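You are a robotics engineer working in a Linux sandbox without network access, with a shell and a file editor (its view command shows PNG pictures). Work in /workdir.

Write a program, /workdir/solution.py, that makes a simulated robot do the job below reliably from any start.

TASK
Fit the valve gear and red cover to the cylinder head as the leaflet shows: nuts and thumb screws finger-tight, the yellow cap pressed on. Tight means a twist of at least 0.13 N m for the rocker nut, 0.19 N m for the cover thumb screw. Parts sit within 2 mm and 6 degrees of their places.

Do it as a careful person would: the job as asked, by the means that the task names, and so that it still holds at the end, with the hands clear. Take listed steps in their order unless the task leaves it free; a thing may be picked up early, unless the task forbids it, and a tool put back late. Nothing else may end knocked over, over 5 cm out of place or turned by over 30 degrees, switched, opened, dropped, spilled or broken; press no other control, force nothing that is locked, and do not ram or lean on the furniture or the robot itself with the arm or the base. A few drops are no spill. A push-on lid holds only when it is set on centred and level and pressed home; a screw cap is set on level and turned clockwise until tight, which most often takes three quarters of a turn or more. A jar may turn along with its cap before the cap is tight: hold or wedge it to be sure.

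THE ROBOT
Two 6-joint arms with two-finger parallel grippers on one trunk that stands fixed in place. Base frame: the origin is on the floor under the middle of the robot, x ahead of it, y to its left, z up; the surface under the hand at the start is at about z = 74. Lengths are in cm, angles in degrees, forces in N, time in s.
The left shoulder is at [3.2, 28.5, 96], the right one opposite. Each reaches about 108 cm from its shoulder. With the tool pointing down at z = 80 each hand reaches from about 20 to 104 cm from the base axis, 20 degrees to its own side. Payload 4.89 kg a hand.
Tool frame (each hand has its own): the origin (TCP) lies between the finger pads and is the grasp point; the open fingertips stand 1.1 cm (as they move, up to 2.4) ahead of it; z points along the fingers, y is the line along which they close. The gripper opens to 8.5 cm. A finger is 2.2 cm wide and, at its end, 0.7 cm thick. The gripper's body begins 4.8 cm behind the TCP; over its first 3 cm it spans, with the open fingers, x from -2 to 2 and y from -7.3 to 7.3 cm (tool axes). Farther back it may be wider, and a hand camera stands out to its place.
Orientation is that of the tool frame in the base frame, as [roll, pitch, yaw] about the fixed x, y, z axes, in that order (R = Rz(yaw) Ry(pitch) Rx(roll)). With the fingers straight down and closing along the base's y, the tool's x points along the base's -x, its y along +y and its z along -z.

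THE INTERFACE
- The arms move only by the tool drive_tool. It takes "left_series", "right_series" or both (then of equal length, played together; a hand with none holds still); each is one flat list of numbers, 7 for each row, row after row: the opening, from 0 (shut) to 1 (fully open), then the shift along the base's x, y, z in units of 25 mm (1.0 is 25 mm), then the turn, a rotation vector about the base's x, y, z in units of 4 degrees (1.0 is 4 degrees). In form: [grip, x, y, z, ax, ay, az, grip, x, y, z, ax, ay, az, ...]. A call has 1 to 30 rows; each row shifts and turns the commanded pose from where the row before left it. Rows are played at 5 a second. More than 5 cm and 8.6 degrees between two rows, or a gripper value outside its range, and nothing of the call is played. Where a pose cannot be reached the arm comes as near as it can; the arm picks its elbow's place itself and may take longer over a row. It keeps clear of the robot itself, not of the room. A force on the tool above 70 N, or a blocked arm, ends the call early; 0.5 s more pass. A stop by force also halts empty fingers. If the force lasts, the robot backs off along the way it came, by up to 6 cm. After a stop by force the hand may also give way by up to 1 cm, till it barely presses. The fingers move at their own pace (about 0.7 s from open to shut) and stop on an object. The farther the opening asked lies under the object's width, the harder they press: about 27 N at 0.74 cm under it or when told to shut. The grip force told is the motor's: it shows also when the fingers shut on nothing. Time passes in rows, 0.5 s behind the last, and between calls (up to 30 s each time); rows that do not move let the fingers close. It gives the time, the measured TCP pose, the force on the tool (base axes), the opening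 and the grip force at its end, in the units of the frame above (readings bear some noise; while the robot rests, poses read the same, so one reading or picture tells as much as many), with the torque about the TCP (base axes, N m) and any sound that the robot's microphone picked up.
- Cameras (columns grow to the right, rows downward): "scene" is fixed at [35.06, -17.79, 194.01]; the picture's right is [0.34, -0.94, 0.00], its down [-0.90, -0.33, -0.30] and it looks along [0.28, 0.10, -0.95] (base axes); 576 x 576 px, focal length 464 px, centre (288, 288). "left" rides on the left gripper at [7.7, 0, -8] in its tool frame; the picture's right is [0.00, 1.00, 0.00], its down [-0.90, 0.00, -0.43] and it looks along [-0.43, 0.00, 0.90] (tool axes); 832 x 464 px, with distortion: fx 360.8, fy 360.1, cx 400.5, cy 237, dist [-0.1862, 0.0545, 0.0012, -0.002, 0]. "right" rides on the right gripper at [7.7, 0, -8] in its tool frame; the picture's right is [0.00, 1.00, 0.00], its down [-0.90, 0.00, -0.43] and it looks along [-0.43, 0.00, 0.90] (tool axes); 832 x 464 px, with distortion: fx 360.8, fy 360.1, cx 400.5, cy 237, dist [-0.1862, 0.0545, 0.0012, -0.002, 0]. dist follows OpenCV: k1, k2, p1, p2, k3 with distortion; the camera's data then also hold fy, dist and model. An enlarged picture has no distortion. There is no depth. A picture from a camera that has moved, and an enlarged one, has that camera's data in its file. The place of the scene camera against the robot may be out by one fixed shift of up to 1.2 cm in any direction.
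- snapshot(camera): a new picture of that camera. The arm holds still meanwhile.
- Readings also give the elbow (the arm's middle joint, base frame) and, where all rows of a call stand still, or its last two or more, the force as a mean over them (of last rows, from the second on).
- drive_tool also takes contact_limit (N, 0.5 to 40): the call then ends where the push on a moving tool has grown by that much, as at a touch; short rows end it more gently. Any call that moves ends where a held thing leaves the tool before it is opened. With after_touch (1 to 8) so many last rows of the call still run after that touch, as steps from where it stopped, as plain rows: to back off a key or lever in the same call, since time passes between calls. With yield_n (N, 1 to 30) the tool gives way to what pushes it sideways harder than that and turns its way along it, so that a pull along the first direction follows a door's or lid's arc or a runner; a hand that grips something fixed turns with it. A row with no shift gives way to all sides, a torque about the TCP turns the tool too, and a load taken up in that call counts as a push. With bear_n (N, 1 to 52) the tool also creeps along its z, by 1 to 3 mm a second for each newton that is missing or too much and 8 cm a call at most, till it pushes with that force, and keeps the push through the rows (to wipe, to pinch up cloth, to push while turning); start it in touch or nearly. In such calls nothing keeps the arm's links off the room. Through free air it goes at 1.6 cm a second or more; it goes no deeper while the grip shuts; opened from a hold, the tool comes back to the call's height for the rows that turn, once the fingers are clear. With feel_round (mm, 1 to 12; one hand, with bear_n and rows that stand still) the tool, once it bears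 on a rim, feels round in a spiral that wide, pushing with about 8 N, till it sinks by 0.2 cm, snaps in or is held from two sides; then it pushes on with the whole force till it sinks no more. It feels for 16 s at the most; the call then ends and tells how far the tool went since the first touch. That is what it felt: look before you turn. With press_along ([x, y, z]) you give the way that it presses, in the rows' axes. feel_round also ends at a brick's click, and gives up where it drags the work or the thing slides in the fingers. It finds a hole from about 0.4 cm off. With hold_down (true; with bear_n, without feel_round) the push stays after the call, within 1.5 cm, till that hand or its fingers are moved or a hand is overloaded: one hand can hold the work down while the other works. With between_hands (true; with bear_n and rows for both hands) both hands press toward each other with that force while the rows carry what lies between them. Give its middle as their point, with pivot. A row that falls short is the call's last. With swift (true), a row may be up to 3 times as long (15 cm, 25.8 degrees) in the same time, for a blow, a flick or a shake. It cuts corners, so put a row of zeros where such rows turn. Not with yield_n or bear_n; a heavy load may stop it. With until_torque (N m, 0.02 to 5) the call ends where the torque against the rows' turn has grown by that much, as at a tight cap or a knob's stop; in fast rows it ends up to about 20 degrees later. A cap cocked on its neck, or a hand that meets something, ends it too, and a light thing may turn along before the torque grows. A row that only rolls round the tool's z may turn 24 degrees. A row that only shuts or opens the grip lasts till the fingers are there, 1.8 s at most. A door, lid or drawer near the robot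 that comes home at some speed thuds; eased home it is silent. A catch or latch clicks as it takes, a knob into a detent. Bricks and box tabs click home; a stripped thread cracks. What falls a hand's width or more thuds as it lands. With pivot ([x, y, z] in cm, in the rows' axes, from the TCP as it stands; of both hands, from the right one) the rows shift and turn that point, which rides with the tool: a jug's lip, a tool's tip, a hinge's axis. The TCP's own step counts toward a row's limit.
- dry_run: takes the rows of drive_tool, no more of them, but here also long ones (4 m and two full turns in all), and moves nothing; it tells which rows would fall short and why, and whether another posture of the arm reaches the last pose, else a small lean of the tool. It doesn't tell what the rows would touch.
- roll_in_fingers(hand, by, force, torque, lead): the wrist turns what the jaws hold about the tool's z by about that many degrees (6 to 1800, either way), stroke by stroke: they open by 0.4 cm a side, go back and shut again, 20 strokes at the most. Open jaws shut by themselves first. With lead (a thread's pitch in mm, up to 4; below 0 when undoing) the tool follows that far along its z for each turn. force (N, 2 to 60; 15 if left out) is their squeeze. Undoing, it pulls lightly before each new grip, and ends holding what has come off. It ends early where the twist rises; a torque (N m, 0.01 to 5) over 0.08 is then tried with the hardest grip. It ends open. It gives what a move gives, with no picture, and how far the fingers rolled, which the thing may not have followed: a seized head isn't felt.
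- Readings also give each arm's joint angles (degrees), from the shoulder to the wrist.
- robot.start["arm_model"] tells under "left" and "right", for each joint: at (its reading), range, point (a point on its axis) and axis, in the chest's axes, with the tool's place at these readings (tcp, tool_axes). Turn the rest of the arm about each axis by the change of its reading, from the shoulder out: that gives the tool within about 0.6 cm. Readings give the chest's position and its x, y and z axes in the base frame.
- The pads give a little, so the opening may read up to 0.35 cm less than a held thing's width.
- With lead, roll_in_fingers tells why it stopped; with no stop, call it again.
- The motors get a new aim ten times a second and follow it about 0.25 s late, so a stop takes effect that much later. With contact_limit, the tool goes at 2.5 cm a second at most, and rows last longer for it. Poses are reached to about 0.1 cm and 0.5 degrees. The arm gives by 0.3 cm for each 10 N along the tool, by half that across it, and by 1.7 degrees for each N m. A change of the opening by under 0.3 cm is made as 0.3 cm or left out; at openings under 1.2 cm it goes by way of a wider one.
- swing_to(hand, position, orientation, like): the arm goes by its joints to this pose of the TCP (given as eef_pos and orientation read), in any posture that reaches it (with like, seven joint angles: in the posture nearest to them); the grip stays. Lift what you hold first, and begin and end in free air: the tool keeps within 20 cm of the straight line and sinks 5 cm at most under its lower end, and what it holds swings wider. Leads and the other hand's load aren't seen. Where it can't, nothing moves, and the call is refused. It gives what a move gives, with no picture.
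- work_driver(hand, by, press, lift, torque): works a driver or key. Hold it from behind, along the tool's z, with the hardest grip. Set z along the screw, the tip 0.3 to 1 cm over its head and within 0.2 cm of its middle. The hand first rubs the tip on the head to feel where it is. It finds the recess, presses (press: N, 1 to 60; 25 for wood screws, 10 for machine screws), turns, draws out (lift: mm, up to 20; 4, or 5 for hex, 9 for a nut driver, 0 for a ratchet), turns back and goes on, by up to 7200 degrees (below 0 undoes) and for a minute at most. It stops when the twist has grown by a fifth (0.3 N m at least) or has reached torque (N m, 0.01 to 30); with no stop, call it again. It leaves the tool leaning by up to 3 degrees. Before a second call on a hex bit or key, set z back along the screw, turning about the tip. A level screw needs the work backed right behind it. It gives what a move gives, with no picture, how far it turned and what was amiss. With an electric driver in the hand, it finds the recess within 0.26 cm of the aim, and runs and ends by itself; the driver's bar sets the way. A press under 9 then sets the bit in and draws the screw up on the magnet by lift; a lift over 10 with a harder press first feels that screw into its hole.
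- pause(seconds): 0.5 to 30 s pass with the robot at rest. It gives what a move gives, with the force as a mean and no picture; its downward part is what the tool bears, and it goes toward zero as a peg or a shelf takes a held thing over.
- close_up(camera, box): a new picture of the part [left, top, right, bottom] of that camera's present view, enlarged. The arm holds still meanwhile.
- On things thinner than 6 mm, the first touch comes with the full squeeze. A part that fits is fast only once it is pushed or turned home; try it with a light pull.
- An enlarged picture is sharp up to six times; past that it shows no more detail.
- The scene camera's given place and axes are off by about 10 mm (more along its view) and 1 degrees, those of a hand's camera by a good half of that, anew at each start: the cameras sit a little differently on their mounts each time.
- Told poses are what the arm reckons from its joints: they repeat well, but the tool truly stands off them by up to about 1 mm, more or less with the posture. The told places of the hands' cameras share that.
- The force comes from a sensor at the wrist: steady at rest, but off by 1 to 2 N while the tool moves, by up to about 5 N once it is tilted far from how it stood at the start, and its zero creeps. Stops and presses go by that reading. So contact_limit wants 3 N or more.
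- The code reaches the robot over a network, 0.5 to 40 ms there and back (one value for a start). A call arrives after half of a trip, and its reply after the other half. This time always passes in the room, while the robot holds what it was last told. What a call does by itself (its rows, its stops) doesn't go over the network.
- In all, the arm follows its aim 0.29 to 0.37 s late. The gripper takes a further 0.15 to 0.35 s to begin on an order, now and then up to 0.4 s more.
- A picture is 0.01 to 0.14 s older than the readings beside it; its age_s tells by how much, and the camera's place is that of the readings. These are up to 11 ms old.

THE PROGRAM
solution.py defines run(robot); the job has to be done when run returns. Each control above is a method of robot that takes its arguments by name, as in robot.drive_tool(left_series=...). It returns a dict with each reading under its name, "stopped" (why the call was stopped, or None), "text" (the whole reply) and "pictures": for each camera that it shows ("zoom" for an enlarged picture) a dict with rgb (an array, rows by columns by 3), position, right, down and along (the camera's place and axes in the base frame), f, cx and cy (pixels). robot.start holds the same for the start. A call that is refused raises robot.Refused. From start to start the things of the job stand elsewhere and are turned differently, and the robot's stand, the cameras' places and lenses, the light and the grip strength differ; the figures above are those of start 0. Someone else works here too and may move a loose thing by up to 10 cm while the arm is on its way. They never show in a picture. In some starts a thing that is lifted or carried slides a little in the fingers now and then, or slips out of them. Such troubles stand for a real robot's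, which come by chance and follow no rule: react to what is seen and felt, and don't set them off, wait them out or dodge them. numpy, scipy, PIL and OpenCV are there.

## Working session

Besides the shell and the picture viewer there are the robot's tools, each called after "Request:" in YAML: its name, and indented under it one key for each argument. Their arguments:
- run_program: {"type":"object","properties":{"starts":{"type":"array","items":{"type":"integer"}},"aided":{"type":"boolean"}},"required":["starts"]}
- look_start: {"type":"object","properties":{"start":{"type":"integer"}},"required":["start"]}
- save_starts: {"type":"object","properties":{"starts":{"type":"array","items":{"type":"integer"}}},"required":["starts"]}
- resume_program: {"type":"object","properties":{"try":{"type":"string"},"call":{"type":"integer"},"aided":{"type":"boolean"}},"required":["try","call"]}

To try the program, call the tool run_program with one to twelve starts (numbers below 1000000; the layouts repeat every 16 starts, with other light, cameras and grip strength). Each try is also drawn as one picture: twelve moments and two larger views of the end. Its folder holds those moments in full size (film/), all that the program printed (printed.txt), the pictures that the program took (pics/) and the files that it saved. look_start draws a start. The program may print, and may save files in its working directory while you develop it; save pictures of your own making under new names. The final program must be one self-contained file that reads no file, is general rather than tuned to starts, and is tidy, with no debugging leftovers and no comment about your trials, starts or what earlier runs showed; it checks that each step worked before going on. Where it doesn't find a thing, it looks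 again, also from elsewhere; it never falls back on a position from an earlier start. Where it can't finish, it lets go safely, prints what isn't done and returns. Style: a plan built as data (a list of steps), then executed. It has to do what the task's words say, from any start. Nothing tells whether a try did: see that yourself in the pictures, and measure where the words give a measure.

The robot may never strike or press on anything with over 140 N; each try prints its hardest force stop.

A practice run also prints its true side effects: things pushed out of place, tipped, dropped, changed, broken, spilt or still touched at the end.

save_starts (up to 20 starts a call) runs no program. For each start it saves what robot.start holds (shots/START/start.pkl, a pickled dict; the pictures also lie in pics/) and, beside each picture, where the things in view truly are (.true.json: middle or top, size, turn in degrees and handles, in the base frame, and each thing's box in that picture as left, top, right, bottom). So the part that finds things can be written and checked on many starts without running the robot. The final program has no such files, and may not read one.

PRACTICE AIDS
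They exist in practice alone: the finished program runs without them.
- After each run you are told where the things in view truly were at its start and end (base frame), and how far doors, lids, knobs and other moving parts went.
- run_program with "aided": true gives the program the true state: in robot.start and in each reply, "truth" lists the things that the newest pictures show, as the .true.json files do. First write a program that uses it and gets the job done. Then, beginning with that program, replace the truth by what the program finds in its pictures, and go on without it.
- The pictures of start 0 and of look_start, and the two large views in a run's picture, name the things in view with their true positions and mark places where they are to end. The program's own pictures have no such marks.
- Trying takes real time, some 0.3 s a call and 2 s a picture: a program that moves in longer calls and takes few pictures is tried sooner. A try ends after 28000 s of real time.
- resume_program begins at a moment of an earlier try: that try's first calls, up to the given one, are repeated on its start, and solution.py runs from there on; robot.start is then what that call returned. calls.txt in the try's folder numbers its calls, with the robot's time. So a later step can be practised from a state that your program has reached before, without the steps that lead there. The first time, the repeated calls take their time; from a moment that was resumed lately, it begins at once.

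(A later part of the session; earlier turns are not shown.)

View /workdir/view/a.png

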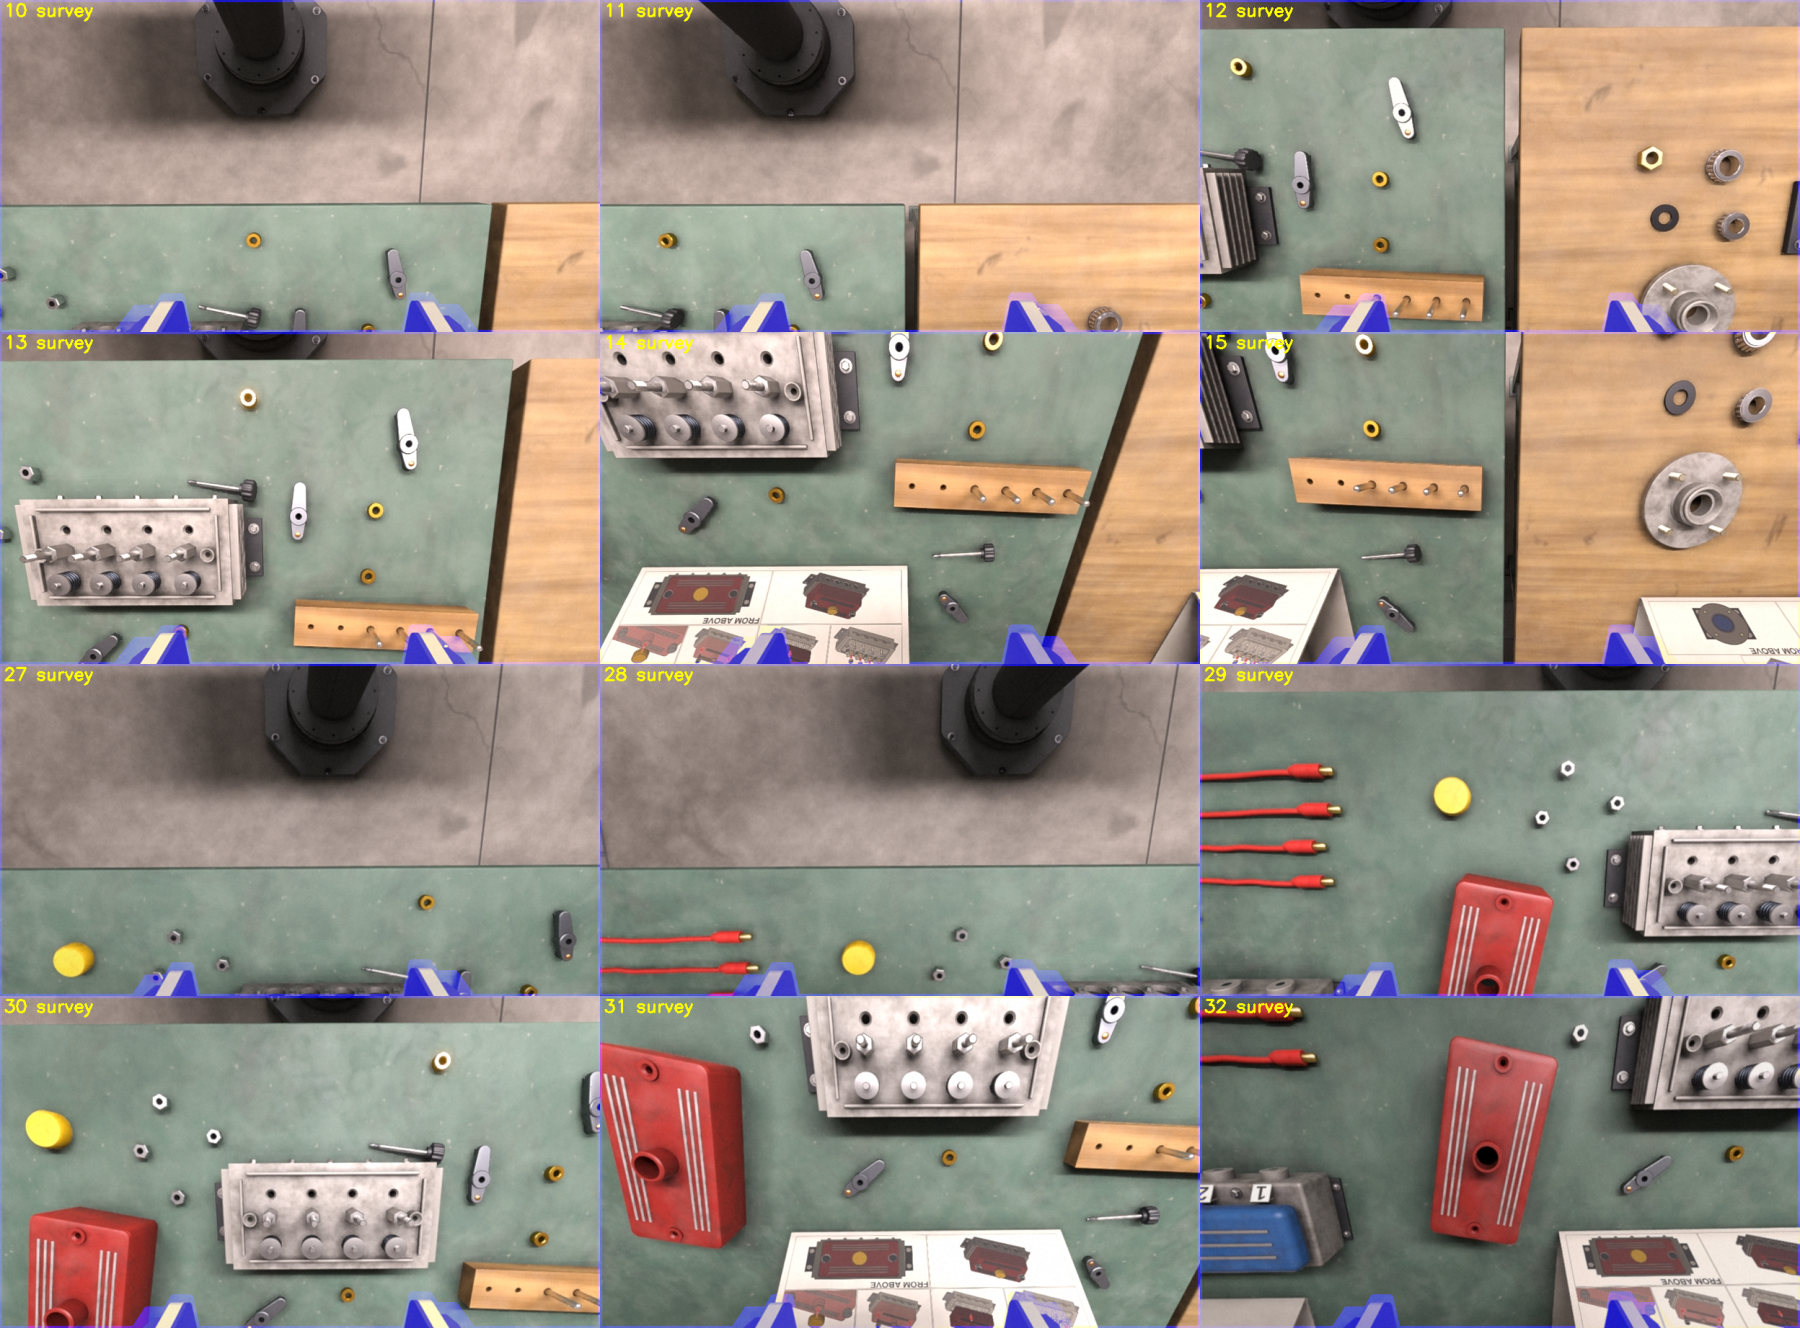

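Request:
run_program:
  starts: [0,1,2,4,5,6,7,8,9,11,12,13]
  aided: true

```text
start 0: the program ran to its end; ended at 164 s after 114 calls; force stops 0; side effects: none; picture: runs/015_start0/film.png
truly, at the start (base frame, cm): pushrod middle [76.8, 33.3, 78.2], turned -93.0 degrees; rocker arm middle [55.7, 18.4, 74.7], turned -96.0 degrees; pivot collar middle [68.5, 24.1, 74.5], turned -125.0 degrees; pushrod middle [76.7, 29.3, 78.2], turned -93.0 degrees; rocker arm middle [48.4, 29.0, 74.7], turned 115.0 degrees; pivot collar middle [50.9, 11.9, 74.5], turned -174.0 degrees; pushrod middle [76.5, 25.3, 78.2], turned -93.0 degrees; rocker arm middle [63.9, 11.0, 74.7], turned 118.0 degrees; pivot collar middle [57.5, 23.6, 74.5], turned 109.0 degrees; pushrod middle [76.3, 21.4, 78.2], turned -93.0 degrees; rocker arm middle [89.3, 30.7, 74.7], turned 53.0 degrees; pivot collar middle [55.5, -11.2, 74.5], turned -17.0 degrees; rocker cover middle [85.2, -47.6, 78.9], turned 143.0 degrees; rocker nut middle [77.0, -14.4, 74.7], turned 40.0 degrees; rocker nut middle [64.8, -45.9, 74.7], turned 138.0 degrees; rocker nut middle [57.6, -21.3, 74.7], turned -16.0 degrees
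truly, at the end (base frame, cm): pushrod middle [76.8, 33.3, 78.2], turned -93.0 degrees; rocker arm middle [55.7, 18.4, 74.7], turned -96.0 degrees; pivot collar middle [68.5, 24.1, 74.5], turned -125.0 degrees; pushrod middle [76.7, 29.3, 78.2], turned -93.0 degrees; rocker arm middle [48.4, 29.0, 74.7], turned 115.0 degrees; pivot collar middle [50.9, 11.9, 74.5], turned -174.0 degrees; pushrod middle [76.5, 25.3, 78.2], turned -93.0 degrees; rocker arm middle [63.9, 11.0, 74.7], turned 118.0 degrees; pivot collar middle [57.5, 23.6, 74.5], turned 109.0 degrees; pushrod middle [76.3, 21.4, 78.2], turned -93.0 degrees; rocker arm middle [89.3, 30.7, 74.7], turned 53.0 degrees; pivot collar middle [55.5, -11.2, 74.5], turned -17.0 degrees; rocker cover middle [85.2, -47.6, 78.9], turned 143.0 degrees; rocker nut middle [77.0, -14.4, 74.7], turned 40.0 degrees; rocker nut middle [64.8, -45.9, 74.7], turned 138.0 degrees; rocker nut middle [57.6, -21.3, 74.7], turned -16.0 degrees
left [-0.44 -0.44  0.66] [66.96 -8.   79.72] 0.01 [0.75 0.72 0.66 0.82 0.88 0.57 0.71 0.83 0.74 0.76]
right [-0.19  0.37 -0.57] [66.95 -8.02 79.81] -0.17 [0.77 0.72 0.63 0.85 0.9  0.6  0.72 0.83 0.84 0.81 0.83]

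start 1: the program ran to its end; ended at 162 s after 109 calls; force stops 0; side effects: none; picture: runs/015_start1/film.png
truly, at the start (base frame, cm): pushrod middle [73.6, 25.1, 78.2], turned -85.0 degrees; rocker arm middle [46.7, 6.1, 74.7], turned 145.0 degrees; pivot collar middle [53.5, 10.3, 74.5], turned -3.0 degrees; pushrod middle [74.0, 21.1, 78.2], turned -85.0 degrees; rocker arm middle [94.1, 26.1, 74.7], turned 144.0 degrees; pivot collar middle [50.8, -0.6, 74.5], turned 97.0 degrees; pushrod middle [74.3, 17.1, 78.2], turned -85.0 degrees; rocker arm middle [66.0, 13.5, 74.7], turned 148.0 degrees; pivot collar middle [45.7, -10.9, 74.5], turned 158.0 degrees; pushrod middle [74.7, 13.1, 78.2], turned -85.0 degrees; rocker arm middle [55.9, 30.5, 74.7], turned -52.0 degrees; pivot collar middle [48.9, -15.8, 74.5], turned 7.0 degrees; rocker cover middle [63.9, -44.6, 78.9], turned 31.0 degrees; rocker nut middle [51.6, -24.3, 74.7], turned -145.0 degrees; rocker nut middle [42.0, -26.4, 74.7], turned 171.0 degrees; rocker nut middle [47.8, -19.6, 74.7], turned 26.0 degrees
truly, at the end (base frame, cm): pushrod middle [73.6, 25.1, 78.2], turned -85.0 degrees; rocker arm middle [46.7, 6.1, 74.7], turned 145.0 degrees; pivot collar middle [53.5, 10.3, 74.5], turned -3.0 degrees; pushrod middle [74.0, 21.1, 78.2], turned -85.0 degrees; rocker arm middle [94.1, 26.1, 74.7], turned 144.0 degrees; pivot collar middle [50.8, -0.6, 74.5], turned 97.0 degrees; pushrod middle [74.3, 17.1, 78.2], turned -85.0 degrees; rocker arm middle [66.0, 13.5, 74.7], turned 148.0 degrees; pivot collar middle [45.7, -10.9, 74.5], turned 158.0 degrees; pushrod middle [74.7, 13.1, 78.2], turned -85.0 degrees; rocker arm middle [55.9, 30.5, 74.7], turned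 -52.0 degrees; pivot collar middle [48.9, -15.8, 74.5], turned 7.0 degrees; rocker cover middle [63.9, -44.6, 78.9], turned 31.0 degrees; rocker nut middle [51.6, -24.3, 74.7], turned -145.0 degrees; rocker nut middle [42.0, -26.4, 74.7], turned 171.0 degrees; rocker nut middle [47.8, -19.6, 74.7], turned 26.0 degrees
left [-0.07  0.24  0.17] [61.96 -8.05 79.83] 0.22 [0.77 0.76 0.68 0.87 0.9  0.61 0.73 0.83 0.8  0.84]
right [-0.56 -0.46  1.15] [62.02 -7.99 79.73] 0.38 [0.75 0.73 0.64 0.83 0.87 0.59 0.71 0.82 0.82 0.79 0.81]

start 2: the program ran to its end; ended at 162 s after 111 calls; force stops 0; side effects: none; picture: runs/015_start2/film.png
truly, at the start (base frame, cm): pushrod middle [78.0, 41.0, 78.2], turned -90.0 degrees; rocker arm middle [80.5, 11.7, 74.7], turned -167.0 degrees; pivot collar middle [72.0, 41.1, 74.5], turned 80.0 degrees; pushrod middle [78.0, 37.0, 78.2], turned -90.0 degrees; rocker arm middle [89.7, 31.0, 74.7], turned -65.0 degrees; pivot collar middle [53.0, 15.6, 74.5], turned -124.0 degrees; pushrod middle [78.0, 33.0, 78.2], turned -90.0 degrees; rocker arm middle [58.5, 24.3, 74.7], turned -37.0 degrees; pivot collar middle [62.7, 35.3, 74.5], turned 145.0 degrees; pushrod middle [78.0, 29.0, 78.2], turned -90.0 degrees; rocker arm middle [80.1, -4.0, 74.7], turned 29.0 degrees; pivot collar middle [52.6, -8.9, 74.5], turned 53.0 degrees; rocker cover middle [66.0, -35.1, 78.9], turned -170.0 degrees; rocker nut middle [48.3, 14.6, 74.7], turned -34.0 degrees; rocker nut middle [55.7, -4.0, 74.7], turned -41.0 degrees; rocker nut middle [55.6, 0.1, 74.7], turned -178.0 degrees
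truly, at the end (base frame, cm): pushrod middle [78.0, 41.0, 78.2], turned -90.0 degrees; rocker arm middle [80.5, 11.7, 74.7], turned -167.0 degrees; pivot collar middle [72.0, 41.1, 74.5], turned 80.0 degrees; pushrod middle [78.0, 37.0, 78.2], turned -90.0 degrees; rocker arm middle [89.7, 31.0, 74.7], turned -65.0 degrees; pivot collar middle [53.0, 15.6, 74.5], turned -124.0 degrees; pushrod middle [78.0, 33.0, 78.2], turned -90.0 degrees; rocker arm middle [58.5, 24.3, 74.7], turned -37.0 degrees; pivot collar middle [62.7, 35.3, 74.5], turned 145.0 degrees; pushrod middle [78.0, 29.0, 78.2], turned -90.0 degrees; rocker arm middle [80.1, -4.0, 74.7], turned 29.0 degrees; pivot collar middle [52.6, -8.9, 74.5], turned 53.0 degrees; rocker cover middle [66.0, -35.1, 78.9], turned -170.0 degrees; rocker nut middle [48.3, 14.6, 74.7], turned -34.0 degrees; rocker nut middle [55.7, -4.0, 74.7], turned -41.0 degrees; rocker nut middle [55.6, 0.1, 74.7], turned -178.0 degrees
left [ 0.06  0.23 -0.39] [66.96  1.99 79.7 ] 0.07 [0.73 0.71 0.66 0.84 0.87 0.6  0.69 0.82 0.83 0.77 0.8 ]
right [-0.7  -0.22 -0.26] [67.03  2.03 79.83] -0.17 [0.77 0.74 0.67 0.85 0.9  0.64 0.72 0.85 0.8  0.82]

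start 4: the program ran to its end; ended at 162 s after 110 calls; force stops 0; side effects: none; picture: runs/015_start4/film.png
truly, at the start (base frame, cm): pushrod middle [73.0, 46.0, 78.2], turned -90.0 degrees; rocker arm middle [66.7, 29.9, 74.7], turned 177.0 degrees; pivot collar middle [52.2, 30.8, 74.5], turned 111.0 degrees; pushrod middle [73.0, 42.0, 78.2], turned -90.0 degrees; rocker arm middle [49.5, 6.2, 74.7], turned 69.0 degrees; pivot collar middle [74.0, 17.8, 74.5], turned -29.0 degrees; pushrod middle [73.0, 38.0, 78.2], turned -90.0 degrees; rocker arm middle [74.8, 8.5, 74.7], turned -170.0 degrees; pivot collar middle [50.5, 17.0, 74.5], turned 90.0 degrees; pushrod middle [73.0, 34.0, 78.2], turned -90.0 degrees; rocker arm middle [47.4, 43.0, 74.7], turned -151.0 degrees; pivot collar middle [58.3, 26.7, 74.5], turned 124.0 degrees; rocker cover middle [68.9, -26.6, 78.9], turned -100.0 degrees; rocker nut middle [51.4, -35.3, 74.7], turned 77.0 degrees; rocker nut middle [54.4, -19.7, 74.7], turned -140.0 degrees; rocker nut middle [43.3, -16.0, 74.7], turned -160.0 degrees
truly, at the end (base frame, cm): pushrod middle [73.0, 46.0, 78.2], turned -90.0 degrees; rocker arm middle [66.7, 29.9, 74.7], turned 177.0 degrees; pivot collar middle [52.2, 30.8, 74.5], turned 111.0 degrees; pushrod middle [73.0, 42.0, 78.2], turned -90.0 degrees; rocker arm middle [49.5, 6.2, 74.7], turned 69.0 degrees; pivot collar middle [74.0, 17.8, 74.5], turned -29.0 degrees; pushrod middle [73.0, 38.0, 78.2], turned -90.0 degrees; rocker arm middle [74.8, 8.5, 74.7], turned -170.0 degrees; pivot collar middle [50.5, 17.0, 74.5], turned 90.0 degrees; pushrod middle [73.0, 34.0, 78.2], turned -90.0 degrees; rocker arm middle [47.4, 43.0, 74.7],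 turned -151.0 degrees; pivot collar middle [58.3, 26.7, 74.5], turned 124.0 degrees; rocker cover middle [68.9, -26.6, 78.9], turned -100.0 degrees; rocker nut middle [51.4, -35.3, 74.7], turned 77.0 degrees; rocker nut middle [54.4, -19.7, 74.7], turned -140.0 degrees; rocker nut middle [43.3, -16.0, 74.7], turned -160.0 degrees
left [ 0.02 -0.08 -0.59] [62.01  6.97 79.78] -0.17 [0.74 0.72 0.67 0.84 0.89 0.59 0.7  0.82 0.82 0.78 0.8 ]
right [-0.47  0.25 -0.23] [62.03  7.02 79.82] 0.06 [0.73 0.71 0.65 0.82 0.89 0.59 0.69 0.83 0.78 0.79]

start 5: the program ran to its end; ended at 158 s after 115 calls; force stops 0; side effects: none; picture: runs/015_start5/film.png
truly, at the start (base frame, cm): pushrod middle [68.0, 31.0, 78.2], turned -90.0 degrees; rocker arm middle [78.8, 28.6, 74.7], turned 146.0 degrees; pivot collar middle [62.0, 34.4, 74.5], turned 51.0 degrees; pushrod middle [68.0, 27.0, 78.2], turned -90.0 degrees; rocker arm middle [40.1, 11.0, 74.7], turned -78.0 degrees; pivot collar middle [48.1, 11.1, 74.5], turned 171.0 degrees; pushrod middle [68.0, 23.0, 78.2], turned -90.0 degrees; rocker arm middle [49.5, 36.4, 74.7], turned 33.0 degrees; pivot collar middle [46.3, -4.4, 74.5], turned 135.0 degrees; pushrod middle [68.0, 19.0, 78.2], turned -90.0 degrees; rocker arm middle [43.8, 26.3, 74.7], turned -12.0 degrees; pivot collar middle [38.6, 35.3, 74.5], turned -138.0 degrees; rocker cover middle [63.2, -46.5, 78.9], turned 4.0 degrees; rocker nut middle [68.3, -4.1, 74.7], turned -23.0 degrees; rocker nut middle [45.3, 5.5, 74.7], turned -11.0 degrees; rocker nut middle [45.7, -22.7, 74.7], turned 18.0 degrees
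truly, at the end (base frame, cm): pushrod middle [68.0, 31.0, 78.2], turned -90.0 degrees; rocker arm middle [78.8, 28.6, 74.7], turned 146.0 degrees; pivot collar middle [62.0, 34.4, 74.5], turned 51.0 degrees; pushrod middle [68.0, 27.0, 78.2], turned -90.0 degrees; rocker arm middle [40.1, 11.0, 74.7], turned -78.0 degrees; pivot collar middle [48.1, 11.1, 74.5], turned 171.0 degrees; pushrod middle [68.0, 23.0, 78.2], turned -90.0 degrees; rocker arm middle [49.5, 36.4, 74.7], turned 33.0 degrees; pivot collar middle [46.3, -4.4, 74.5], turned 135.0 degrees; pushrod middle [68.0, 19.0, 78.2], turned -90.0 degrees; rocker arm middle [43.8, 26.3, 74.7], turned -12.0 degrees; pivot collar middle [38.6, 35.3, 74.5], turned -138.0 degrees; rocker cover middle [63.2, -46.5, 78.9], turned 4.0 degrees; rocker nut middle [68.3, -4.1, 74.7], turned -23.0 degrees; rocker nut middle [45.3, 5.5, 74.7], turned -11.0 degrees; rocker nut middle [45.7, -22.7, 74.7], turned 18.0 degrees
left [ 0.16 -0.01 -0.82] [56.96 -8.02 79.77] 0.19 [0.75 0.74 0.67 0.87 0.88 0.58 0.72 0.83 0.83 0.79 0.81]
right [-0.65 -0.74 -0.27] [56.98 -8.   79.73] -0.66 [0.76 0.74 0.64 0.83 0.87 0.55 0.7  0.82 0.83 0.8  0.83]

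start 6: the program crashed; ended at 196 s after 137 calls; force stops 0; side effects: none; picture: runs/015_start6/film.png
truly, at the start (base frame, cm): pushrod middle [70.7, 28.8, 78.2], turned -86.0 degrees; rocker arm middle [53.9, 32.9, 74.7], turned 76.0 degrees; pivot collar middle [66.3, 38.4, 74.5], turned 166.0 degrees; pushrod middle [71.0, 24.8, 78.2], turned -86.0 degrees; rocker arm middle [61.4, 17.2, 74.7], turned -108.0 degrees; pivot collar middle [43.4, -9.7, 74.5], turned 47.0 degrees; pushrod middle [71.3, 20.8, 78.2], turned -86.0 degrees; rocker arm middle [77.5, -9.0, 74.7], turned -157.0 degrees; pivot collar middle [51.3, -4.6, 74.5], turned 14.0 degrees; pushrod middle [71.6, 16.8, 78.2], turned -86.0 degrees; rocker arm middle [50.7, 17.5, 74.7], turned -2.0 degrees; pivot collar middle [72.1, -4.1, 74.5], turned 7.0 degrees; rocker cover middle [64.3, -36.0, 78.9], turned 1.0 degrees; rocker nut middle [54.1, 10.6, 74.7], turned 54.0 degrees; rocker nut middle [78.6, -30.4, 74.7], turned -132.0 degrees; rocker nut middle [49.9, -34.8, 74.7], turned -101.0 degrees
truly, at the end (base frame, cm): pushrod middle [70.7, 28.8, 78.2], turned -86.0 degrees; rocker arm middle [53.9, 32.9, 74.7], turned 76.0 degrees; pivot collar middle [66.3, 38.4, 74.5], turned 166.0 degrees; pushrod middle [71.0, 24.8, 78.2], turned -86.0 degrees; rocker arm middle [61.4, 17.2, 74.7], turned -108.0 degrees; pivot collar middle [43.4, -9.7, 74.5], turned 47.0 degrees; pushrod middle [71.3, 20.8, 78.2], turned -86.0 degrees; rocker arm middle [77.5, -9.0, 74.7], turned -157.0 degrees; pivot collar middle [51.3, -4.6, 74.5], turned 14.0 degrees; pushrod middle [71.6, 16.8, 78.2], turned -86.0 degrees; rocker arm middle [50.7, 17.5, 74.7], turned -2.0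 degrees; pivot collar middle [72.1, -4.1, 74.5], turned 7.0 degrees; rocker cover middle [64.3, -36.0, 78.9], turned 1.0 degrees; rocker nut middle [54.1, 10.6, 74.7], turned 54.0 degrees; rocker nut middle [78.6, -30.4, 74.7], turned -132.0 degrees; rocker nut middle [49.9, -34.8, 74.7], turned -101.0 degrees
left [ 1.13 -0.2   2.1 ] [62.02 -8.06 77.27] -0.18 [0.77 0.75 0.16 0.87 0.04 0.07 0.74 0.85 0.1  0.82]
right [-0.06 -0.4   0.89] [63.65 -9.19 76.31] -3.51 [ 0.26  0.14  0.01  0.04  0.09  0.02  0.08  0.16  0.19 -0.02  0.02]
right [ 0.3  -0.65 -0.05] [61.69 -7.67 77.88] -4.56 [0.29 0.25 0.15 0.26 0.23 0.09 0.15 0.11 0.18 0.18 0.17]
Traceback (most recent call last):
  File "solution.py", line 836, in run
    TAG[0]='cal'; S.calibrate(A); TAG[0]='survey'
                  ~~~~~~~~~~~^^^
  File "solution.py", line 816, in calibrate
    raise Trouble(f"the {arm.side} camera could not be calibrated")
<run_path>.Trouble: the right camera could not be calibrated

start 7: the program ran to its end; ended at 164 s after 114 calls; force stops 0; side effects: none; picture: runs/015_start7/film.png
truly, at the start (base frame, cm): pushrod middle [67.3, 28.3, 78.2], turned -93.0 degrees; rocker arm middle [79.2, 29.0, 74.7], turned -160.0 degrees; pivot collar middle [39.1, 1.1, 74.5], turned 152.0 degrees; pushrod middle [67.1, 24.3, 78.2], turned -93.0 degrees; rocker arm middle [81.5, 19.6, 74.7], turned -39.0 degrees; pivot collar middle [46.3, -7.6, 74.5], turned -97.0 degrees; pushrod middle [66.9, 20.3, 78.2], turned -93.0 degrees; rocker arm middle [52.6, 31.9, 74.7], turned -88.0 degrees; pivot collar middle [60.0, 22.5, 74.5], turned 150.0 degrees; pushrod middle [66.7, 16.3, 78.2], turned -93.0 degrees; rocker arm middle [53.3, 23.6, 74.7], turned 30.0 degrees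; pivot collar middle [46.8, 10.8, 74.5], turned 14.0 degrees; rocker cover middle [72.9, -44.4, 78.9], turned 51.0 degrees; rocker nut middle [63.2, -26.0, 74.7], turned 156.0 degrees; rocker nut middle [43.0, -12.5, 74.7], turned -27.0 degrees; rocker nut middle [42.5, -43.6, 74.7], turned -55.0 degrees
truly, at the end (base frame, cm): pushrod middle [67.3, 28.3, 78.2], turned -93.0 degrees; rocker arm middle [79.2, 29.0, 74.7], turned -160.0 degrees; pivot collar middle [39.1, 1.1, 74.5], turned 152.0 degrees; pushrod middle [67.1, 24.3, 78.2], turned -93.0 degrees; rocker arm middle [81.5, 19.6, 74.7], turned -39.0 degrees; pivot collar middle [46.3, -7.6, 74.5], turned -97.0 degrees; pushrod middle [66.9, 20.3, 78.2], turned -93.0 degrees; rocker arm middle [52.6, 31.9, 74.7], turned -88.0 degrees; pivot collar middle [60.0, 22.5, 74.5], turned 150.0 degrees; pushrod middle [66.7, 16.3, 78.2], turned -93.0 degrees; rocker arm middle [53.3, 23.6, 74.7], turned 30.0 degrees; pivot collar middle [46.8, 10.8, 74.5], turned 14.0 degrees; rocker cover middle [72.9, -44.4, 78.9], turned 51.0 degrees; rocker nut middle [63.2, -26.0, 74.7], turned 156.0 degrees; rocker nut middle [43.0, -12.5, 74.7], turned -27.0 degrees; rocker nut middle [58.4, -36.5, 74.7], turned 155.0 degrees
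left [-0.45  0.07  0.  ] [56.96 -7.97 79.72] 0.12 [0.76 0.75 0.67 0.87 0.85 0.59 0.71 0.84 0.85 0.79 0.83]
right [ 0.18 -0.03 -0.41] [57.01 -8.   79.78] -0.23 [0.79 0.76 0.66 0.85 0.9  0.63 0.74 0.82 0.86 0.82 0.84]

start 8: the program ran to its end; ended at 160 s after 110 calls; force stops 0; side effects: none; picture: runs/015_start8/film.png
truly, at the start (base frame, cm): pushrod middle [75.8, 34.8, 78.2], turned -84.0 degrees; rocker arm middle [81.6, 3.8, 74.7], turned 166.0 degrees; pivot collar middle [53.3, 4.6, 74.5], turned -126.0 degrees; pushrod middle [76.2, 30.9, 78.2], turned -84.0 degrees; rocker arm middle [50.1, -8.8, 74.7], turned 138.0 degrees; pivot collar middle [67.7, 22.3, 74.5], turned 91.0 degrees; pushrod middle [76.6, 26.9, 78.2], turned -84.0 degrees; rocker arm middle [60.0, 24.3, 74.7], turned 37.0 degrees; pivot collar middle [90.6, 37.7, 74.5], turned 160.0 degrees; pushrod middle [77.0, 22.9, 78.2], turned -84.0 degrees; rocker arm middle [49.3, 25.8, 74.7], turned 119.0 degrees; pivot collar middle [61.9, 34.4, 74.5], turned 68.0 degrees; rocker cover middle [78.7, -39.2, 78.9], turned 107.0 degrees; rocker nut middle [62.6, -46.2, 74.7], turned 145.0 degrees; rocker nut middle [56.6, -49.0, 74.7], turned 77.0 degrees; rocker nut middle [52.1, -22.7, 74.7], turned -72.0 degrees
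truly, at the end (base frame, cm): pushrod middle [75.8, 34.8, 78.2], turned -84.0 degrees; rocker arm middle [81.6, 3.8, 74.7], turned 166.0 degrees; pivot collar middle [53.3, 4.6, 74.5], turned -126.0 degrees; pushrod middle [76.2, 30.9, 78.2], turned -84.0 degrees; rocker arm middle [50.1, -8.8, 74.7], turned 138.0 degrees; pivot collar middle [67.7, 22.3, 74.5], turned 91.0 degrees; pushrod middle [76.6, 26.9, 78.2], turned -84.0 degrees; rocker arm middle [60.0, 24.3, 74.7], turned 37.0 degrees; pivot collar middle [90.6, 37.7, 74.5], turned 160.0 degrees; pushrod middle [77.0, 22.9, 78.2], turned -84.0 degrees; rocker arm middle [49.3, 25.8, 74.7], turned 119.0 degrees; pivot collar middle [61.9, 34.4, 74.5], turned 68.0 degrees; rocker cover middle [78.7, -39.2, 78.9], turned 107.0 degrees; rocker nut middle [62.6, -46.2, 74.7], turned 145.0 degrees; rocker nut middle [56.6, -49.0, 74.7], turned 77.0 degrees; rocker nut middle [52.1, -22.7, 74.7], turned -72.0 degrees
left [ 0.09 -0.26 -0.03] [67.02 -2.95 79.86] -0.07 [0.75 0.73 0.64 0.85 0.87 0.6  0.7  0.8  0.78 0.81]
right [-0.09  0.31  0.06] [66.98 -2.99 79.82] -0.04 [0.7  0.69 0.61 0.81 0.82 0.57 0.67 0.78 0.81 0.76 0.79]

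start 9: the program ran to its end; ended at 156 s after 109 calls; force stops 0; side effects: none; picture: runs/015_start9/film.png
truly, at the start (base frame, cm): pushrod middle [76.5, 39.1, 78.2], turned -90.0 degrees; rocker arm middle [56.6, 35.1, 74.7], turned 114.0 degrees; pivot collar middle [63.3, 28.5, 74.5], turned 131.0 degrees; pushrod middle [76.5, 35.1, 78.2], turned -90.0 degrees; rocker arm middle [81.7, 5.1, 74.7], turned 1.0 degrees; pivot collar middle [67.9, 27.4, 74.5], turned 21.0 degrees; pushrod middle [76.5, 31.1, 78.2], turned -90.0 degrees; rocker arm middle [55.0, 16.1, 74.7], turned 103.0 degrees; pivot collar middle [54.0, 9.5, 74.5], turned 150.0 degrees; pushrod middle [76.5, 27.1, 78.2], turned -90.0 degrees; rocker arm middle [55.4, -5.0, 74.7], turned 145.0 degrees; pivot collar middle [83.3, 12.8, 74.5], turned 100.0 degrees; rocker cover middle [77.3, -31.0, 78.9], turned 151.0 degrees; rocker nut middle [59.1, -12.3, 74.7], turned 39.0 degrees; rocker nut middle [49.6, -9.1, 74.7], turned -19.0 degrees; rocker nut middle [81.1, -1.7, 74.7], turned 148.0 degrees
truly, at the end (base frame, cm): pushrod middle [76.5, 39.1, 78.2], turned -90.0 degrees; rocker arm middle [56.6, 35.1, 74.7], turned 114.0 degrees; pivot collar middle [63.3, 28.5, 74.5], turned 131.0 degrees; pushrod middle [76.5, 35.1, 78.2], turned -90.0 degrees; rocker arm middle [81.7, 5.1, 74.7], turned 1.0 degrees; pivot collar middle [67.9, 27.4, 74.5], turned 21.0 degrees; pushrod middle [76.5, 31.1, 78.2], turned -90.0 degrees; rocker arm middle [55.0, 16.1, 74.7], turned 103.0 degrees; pivot collar middle [54.0, 9.5, 74.5], turned 150.0 degrees; pushrod middle [76.5, 27.1, 78.2], turned -90.0 degrees; rocker arm middle [55.4, -5.0, 74.7], turned 145.0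 degrees; pivot collar middle [83.3, 12.8, 74.5], turned 100.0 degrees; rocker cover middle [77.3, -31.0, 78.9], turned 151.0 degrees; rocker nut middle [59.1, -12.3, 74.7], turned 39.0 degrees; rocker nut middle [49.6, -9.1, 74.7], turned -19.0 degrees; rocker nut middle [81.1, -1.7, 74.7], turned 148.0 degrees
left [ 0.21 -0.19  0.14] [67.01  2.   79.76] -0.36 [0.78 0.75 0.68 0.89 0.88 0.61 0.74 0.84 0.84 0.81 0.84]
right [-0.05 -0.4  -0.24] [67.06  1.96 79.82] -0.22 [0.75 0.73 0.64 0.85 0.89 0.62 0.71 0.84 0.81 0.81]

start 11: the program crashed; ended at 186 s after 127 calls; force stops 0; side effects: none; picture: runs/015_start11/film.png
truly, at the start (base frame, cm): pushrod middle [86.5, 35.3, 78.2], turned -95.0 degrees; rocker arm middle [64.7, 19.7, 74.7], turned 41.0 degrees; pivot collar middle [94.6, 37.4, 74.5], turned 169.0 degrees; pushrod middle [86.1, 31.4, 78.2], turned -95.0 degrees; rocker arm middle [56.2, 4.1, 74.7], turned -91.0 degrees; pivot collar middle [78.2, 14.4, 74.5], turned -117.0 degrees; pushrod middle [85.7, 27.4, 78.2], turned -95.0 degrees; rocker arm middle [88.4, 3.9, 74.7], turned 37.0 degrees; pivot collar middle [72.6, 24.9, 74.5], turned -48.0 degrees; pushrod middle [85.4, 23.4, 78.2], turned -95.0 degrees; rocker arm middle [54.5, -3.7, 74.7], turned -128.0 degrees; pivot collar middle [62.4, 33.6, 74.5], turned -35.0 degrees; rocker cover middle [84.4, -42.0, 78.9], turned 4.0 degrees; rocker nut middle [83.8, -17.6, 74.7], turned -137.0 degrees; rocker nut middle [62.3, -41.5, 74.7], turned 14.0 degrees; rocker nut middle [53.1, -32.8, 74.7], turned -22.0 degrees
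truly, at the end (base frame, cm): pushrod middle [86.5, 35.3, 78.2], turned -95.0 degrees; rocker arm middle [64.7, 19.7, 74.7], turned 41.0 degrees; pivot collar middle [94.6, 37.4, 74.5], turned 169.0 degrees; pushrod middle [86.1, 31.4, 78.2], turned -95.0 degrees; rocker arm middle [56.2, 4.1, 74.7], turned -91.0 degrees; pivot collar middle [78.2, 14.4, 74.5], turned -117.0 degrees; pushrod middle [85.7, 27.4, 78.2], turned -95.0 degrees; rocker arm middle [88.4, 3.9, 74.7], turned 37.0 degrees; pivot collar middle [72.6, 24.9, 74.5], turned -48.0 degrees; pushrod middle [85.4, 23.4, 78.2], turned -95.0 degrees; rocker arm middle [54.5, -3.7, 74.7], turned -128.0 degrees; pivot collar middle [62.4, 33.6, 74.5], turned -35.0 degrees; rocker cover middle [84.4, -42.0, 78.9], turned 4.0 degrees; rocker nut middle [83.8, -17.6, 74.7], turned -137.0 degrees; rocker nut middle [62.3, -41.5, 74.7], turned 14.0 degrees; rocker nut middle [53.1, -32.8, 74.7], turned -22.0 degrees
left [ 0.35 -0.31  0.24] [72.01 -2.98 79.8 ] 0.12 [0.74 0.74 0.68 0.86 0.9  0.6  0.71 0.84 0.79 0.81]
right [0.39 0.52 2.12] [70.47 -3.58 79.2 ] -2.82 [ 0.71  0.14  0.02 -0.02  0.06  0.25  0.66 -0.07  0.04  0.07]
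right [ 1.54  1.93 -1.28] [71.74 -4.1  80.43] -1.94 [ 0.19  0.09  0.21  0.14  0.14  0.13  0.12  0.   -0.01 -0.  ]
Traceback (most recent call last):
  File "solution.py", line 836, in run
    TAG[0]='cal'; S.calibrate(A); TAG[0]='survey'
                  ~~~~~~~~~~~^^^
  File "solution.py", line 816, in calibrate
    raise Trouble(f"the {arm.side} camera could not be calibrated")
<run_path>.Trouble: the right camera could not be calibrated

start 12: the program ran to its end; ended at 158 s after 110 calls; force stops 0; side effects: none; picture: runs/015_start12/film.png
truly, at the start (base frame, cm): pushrod middle [86.8, 38.4, 78.2], turned -86.0 degrees; rocker arm middle [65.9, 25.9, 74.7], turned 60.0 degrees; pivot collar middle [60.7, 18.2, 74.5], turned -91.0 degrees; pushrod middle [87.1, 34.4, 78.2], turned -86.0 degrees; rocker arm middle [85.1, 7.4, 74.7], turned 6.0 degrees; pivot collar middle [51.9, 13.7, 74.5], turned -95.0 degrees; pushrod middle [87.4, 30.4, 78.2], turned -86.0 degrees; rocker arm middle [68.2, 39.3, 74.7], turned -19.0 degrees; pivot collar middle [55.1, -7.1, 74.5], turned -79.0 degrees; pushrod middle [87.7, 26.4, 78.2], turned -86.0 degrees; rocker arm middle [79.7, 17.5, 74.7], turned 16.0 degrees; pivot collar middle [66.0, 19.8, 74.5], turned 82.0 degrees; rocker cover middle [81.5, -32.9, 78.9], turned 89.0 degrees; rocker nut middle [69.5, -39.4, 74.7], turned 153.0 degrees; rocker nut middle [54.6, -39.5, 74.7], turned 80.0 degrees; rocker nut middle [70.7, -32.9, 74.7], turned 178.0 degrees
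truly, at the end (base frame, cm): pushrod middle [86.8, 38.4, 78.2], turned -86.0 degrees; rocker arm middle [65.9, 25.9, 74.7], turned 60.0 degrees; pivot collar middle [60.7, 18.2, 74.5], turned -91.0 degrees; pushrod middle [87.1, 34.4, 78.2], turned -86.0 degrees; rocker arm middle [85.1, 7.4, 74.7], turned 6.0 degrees; pivot collar middle [51.9, 13.7, 74.5], turned -95.0 degrees; pushrod middle [87.4, 30.4, 78.2], turned -86.0 degrees; rocker arm middle [68.2, 39.3, 74.7], turned -19.0 degrees; pivot collar middle [55.1, -7.1, 74.5], turned -79.0 degrees; pushrod middle [87.7, 26.4, 78.2], turned -86.0 degrees; rocker arm middle [79.7, 17.5, 74.7], turned 16.0 degrees; pivot collar middle [66.0, 19.8, 74.5], turned 82.0 degrees; rocker cover middle [81.5, -32.9, 78.9], turned 89.0 degrees; rocker nut middle [69.5, -39.4, 74.7], turned 153.0 degrees; rocker nut middle [54.6, -39.5, 74.7], turned 80.0 degrees; rocker nut middle [70.7, -32.9, 74.7], turned 178.0 degrees
left [ 0.18 -0.08 -0.53] [72.01 -3.02 79.73] 0.05 [0.77 0.73 0.67 0.84 0.87 0.6  0.71 0.84 0.76 0.78]
right [ 0.1   0.16 -0.19] [71.99 -3.04 79.76] 0.03 [0.77 0.75 0.66 0.84 0.89 0.62 0.73 0.84 0.81 0.82]

start 13: the program ran to its end; ended at 156 s after 110 calls; force stops 0; side effects: none; picture: runs/015_start13/film.png
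truly, at the start (base frame, cm): pushrod middle [78.0, 31.0, 78.2], turned -90.0 degrees; rocker arm middle [64.9, 30.4, 74.7], turned 112.0 degrees; pivot collar middle [53.9, 20.9, 74.5], turned -173.0 degrees; pushrod middle [78.0, 27.0, 78.2], turned -90.0 degrees; rocker arm middle [53.0, 1.3, 74.7], turned -175.0 degrees; pivot collar middle [65.0, 24.6, 74.5], turned -57.0 degrees; pushrod middle [78.0, 23.0, 78.2], turned -90.0 degrees; rocker arm middle [88.3, 21.2, 74.7], turned -132.0 degrees; pivot collar middle [47.1, 7.8, 74.5], turned 149.0 degrees; pushrod middle [78.0, 19.0, 78.2], turned -90.0 degrees; rocker arm middle [59.4, 14.2, 74.7], turned 99.0 degrees; pivot collar middle [54.5, -11.5, 74.5], turned 151.0 degrees; rocker cover middle [78.7, -47.7, 78.9], turned -165.0 degrees; rocker nut middle [88.4, -30.5, 74.7], turned 52.0 degrees; rocker nut middle [56.4, -20.1, 74.7], turned -110.0 degrees; rocker nut middle [55.5, -41.9, 74.7], turned -140.0 degrees
truly, at the end (base frame, cm): rocker arm middle [64.9, 30.4, 74.7], turned 112.0 degrees; pivot collar middle [53.9, 20.9, 74.5], turned -173.0 degrees; pushrod middle [78.0, 27.0, 78.2], turned -90.0 degrees; rocker arm middle [53.0, 1.3, 74.7], turned -175.0 degrees; pivot collar middle [65.0, 24.6, 74.5], turned -57.0 degrees; pushrod middle [78.0, 23.0, 78.2], turned -90.0 degrees; rocker arm middle [88.3, 21.2, 74.7], turned -132.0 degrees; pivot collar middle [47.1, 7.8, 74.5], turned 149.0 degrees; pushrod middle [78.0, 19.0, 78.2], turned -90.0 degrees; rocker arm middle [59.4, 14.2, 74.7], turned 99.0 degrees; pivot collar middle [54.5, -11.5, 74.5], turned 151.0 degrees; rocker cover middle [78.7, -47.7, 78.9], turned -165.0 degrees; rocker nut middle [88.4, -30.5, 74.7],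 turned 52.0 degrees; rocker nut middle [56.4, -20.1, 74.7], turned -110.0 degrees; rocker nut middle [55.5, -41.9, 74.7], turned -140.0 degrees; rocker nut middle [52.2, -16.9, 74.7], turned 101.0 degrees
left [-0.12  0.01 -0.77] [67.   -8.   79.79] -0.03 [0.78 0.77 0.67 0.88 0.9  0.62 0.75 0.86 0.81 0.84]
right [-0.34 -0.06 -0.28] [67.08 -7.95 79.91] -0.24 [0.75 0.72 0.62 0.82 0.89 0.6  0.7  0.82 0.82 0.79 0.79]
```

Request:
run_program:
  starts: [14,15]
  aided: true

```text
start 14: the program ran to its end; ended at 170 s after 119 calls; force stops 0; side effects: none; picture: runs/016_start14/film.png
truly, at the start (base frame, cm): pushrod middle [73.0, 36.0, 78.2], turned -90.0 degrees; rocker arm middle [89.8, 38.7, 74.7], turned -5.0 degrees; pivot collar middle [73.3, 5.3, 74.5], turned 16.0 degrees; pushrod middle [73.0, 32.0, 78.2], turned -90.0 degrees; rocker arm middle [52.6, 18.0, 74.7], turned 74.0 degrees; pivot collar middle [50.5, 28.9, 74.5], turned 63.0 degrees; pushrod middle [73.0, 28.0, 78.2], turned -90.0 degrees; rocker arm middle [49.4, 0.9, 74.7], turned 126.0 degrees; pivot collar middle [64.1, 35.7, 74.5], turned -138.0 degrees; pushrod middle [73.0, 24.0, 78.2], turned -90.0 degrees; rocker arm middle [85.6, 29.2, 74.7], turned 37.0 degrees; pivot collar middle [44.9, -8.4, 74.5], turned -117.0 degrees; rocker cover middle [69.2, -39.7, 78.9], turned 148.0 degrees; rocker nut middle [55.9, -23.8, 74.7], turned 59.0 degrees; rocker nut middle [46.5, -14.9, 74.7], turned 131.0 degrees; rocker nut middle [72.2, -10.4, 74.7], turned -178.0 degrees
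truly, at the end (base frame, cm): pushrod middle [73.0, 36.0, 78.2], turned -90.0 degrees; rocker arm middle [89.8, 38.7, 74.7], turned -5.0 degrees; pivot collar middle [73.3, 5.3, 74.5], turned 16.0 degrees; pushrod middle [73.0, 32.0, 78.2], turned -90.0 degrees; rocker arm middle [52.6, 18.0, 74.7], turned 74.0 degrees; pivot collar middle [50.5, 28.9, 74.5], turned 63.0 degrees; pushrod middle [73.0, 28.0, 78.2], turned -90.0 degrees; rocker arm middle [49.4, 0.9, 74.7], turned 126.0 degrees; pivot collar middle [64.1, 35.7, 74.5], turned -138.0 degrees; pushrod middle [73.0, 24.0, 78.2], turned -90.0 degrees; rocker arm middle [85.6, 29.2, 74.7], turned 37.0 degrees; pivot collar middle [44.9, -8.4, 74.5], turned -117.0 degrees; rocker cover middle [69.2, -39.7, 78.9], turned 148.0 degrees; rocker nut middle [55.9, -23.8, 74.7], turned 59.0 degrees; rocker nut middle [46.5, -14.9, 74.7], turned 131.0 degrees; rocker nut middle [72.2, -10.4, 74.7], turned -178.0 degrees
left [-0.4   0.13  0.48] [61.93 -3.   79.71] 0.05 [0.76 0.73 0.67 0.85 0.88 0.59 0.71 0.83 0.84 0.76 0.81]
right [ 0.97  0.34 -0.89] [61.96 -3.   79.76] -0.1 [0.75 0.74 0.66 0.83 0.89 0.6  0.72 0.83 0.84 0.8  0.82]

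start 15: the program ran to its end; ended at 183 s after 118 calls; force stops 0; side effects: none; picture: runs/016_start15/film.png
truly, at the start (base frame, cm): pushrod middle [73.0, 26.0, 78.2], turned -90.0 degrees; rocker arm middle [46.7, 1.4, 74.7], turned 8.0 degrees; pivot collar middle [87.6, 26.2, 74.5], turned -19.0 degrees; pushrod middle [73.0, 22.0, 78.2], turned -90.0 degrees; rocker arm middle [43.3, 15.1, 74.7], turned -134.0 degrees; pivot collar middle [56.5, 16.5, 74.5], turned -5.0 degrees; pushrod middle [73.0, 18.0, 78.2], turned -90.0 degrees; rocker arm middle [62.8, 10.2, 74.7], turned 110.0 degrees; pivot collar middle [82.7, 11.9, 74.5], turned -70.0 degrees; pushrod middle [73.0, 14.0, 78.2], turned -90.0 degrees; rocker arm middle [64.0, 17.5, 74.7], turned 98.0 degrees; pivot collar middle [48.6, -23.8, 74.5], turned -26.0 degrees; rocker cover middle [66.2, -40.7, 78.9], turned 175.0 degrees; rocker nut middle [52.6, -20.2, 74.7], turned 80.0 degrees; rocker nut middle [54.1, -28.1, 74.7], turned -143.0 degrees; rocker nut middle [49.7, -30.4, 74.7], turned 168.0 degrees
truly, at the end (base frame, cm): pushrod middle [73.0, 26.0, 78.2], turned -90.0 degrees; rocker arm middle [46.7, 1.4, 74.7], turned 8.0 degrees; pivot collar middle [87.6, 26.2, 74.5], turned -19.0 degrees; pushrod middle [73.0, 22.0, 78.2], turned -90.0 degrees; rocker arm middle [43.3, 15.1, 74.7], turned -134.0 degrees; pivot collar middle [56.5, 16.5, 74.5], turned -5.0 degrees; pushrod middle [73.0, 18.0, 78.2], turned -90.0 degrees; rocker arm middle [62.8, 10.2, 74.7], turned 110.0 degrees; pivot collar middle [82.7, 11.9, 74.5], turned -70.0 degrees; pushrod middle [73.0, 14.0, 78.2], turned -90.0 degrees; rocker arm middle [64.0, 17.5, 74.7],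 turned 98.0 degrees; pivot collar middle [48.6, -23.8, 74.5], turned -26.0 degrees; rocker cover middle [66.2, -40.7, 78.9], turned 175.0 degrees; rocker nut middle [52.6, -20.2, 74.7], turned 80.0 degrees; rocker nut middle [54.1, -28.1, 74.7], turned -143.0 degrees; rocker nut middle [49.7, -30.4, 74.7], turned 168.0 degrees
left [ 0.65 -0.14 -1.19] [ 62.05 -13.02  79.84] -0.3 [0.73 0.72 0.67 0.84 0.87 0.57 0.69 0.82 0.77 0.77]
right [-0.08 -0.41  0.18] [ 61.94 -13.08  79.76] -0.13 [0.73 0.68 0.62 0.81 0.87 0.57 0.67 0.8  0.82 0.79 0.8 ]
```

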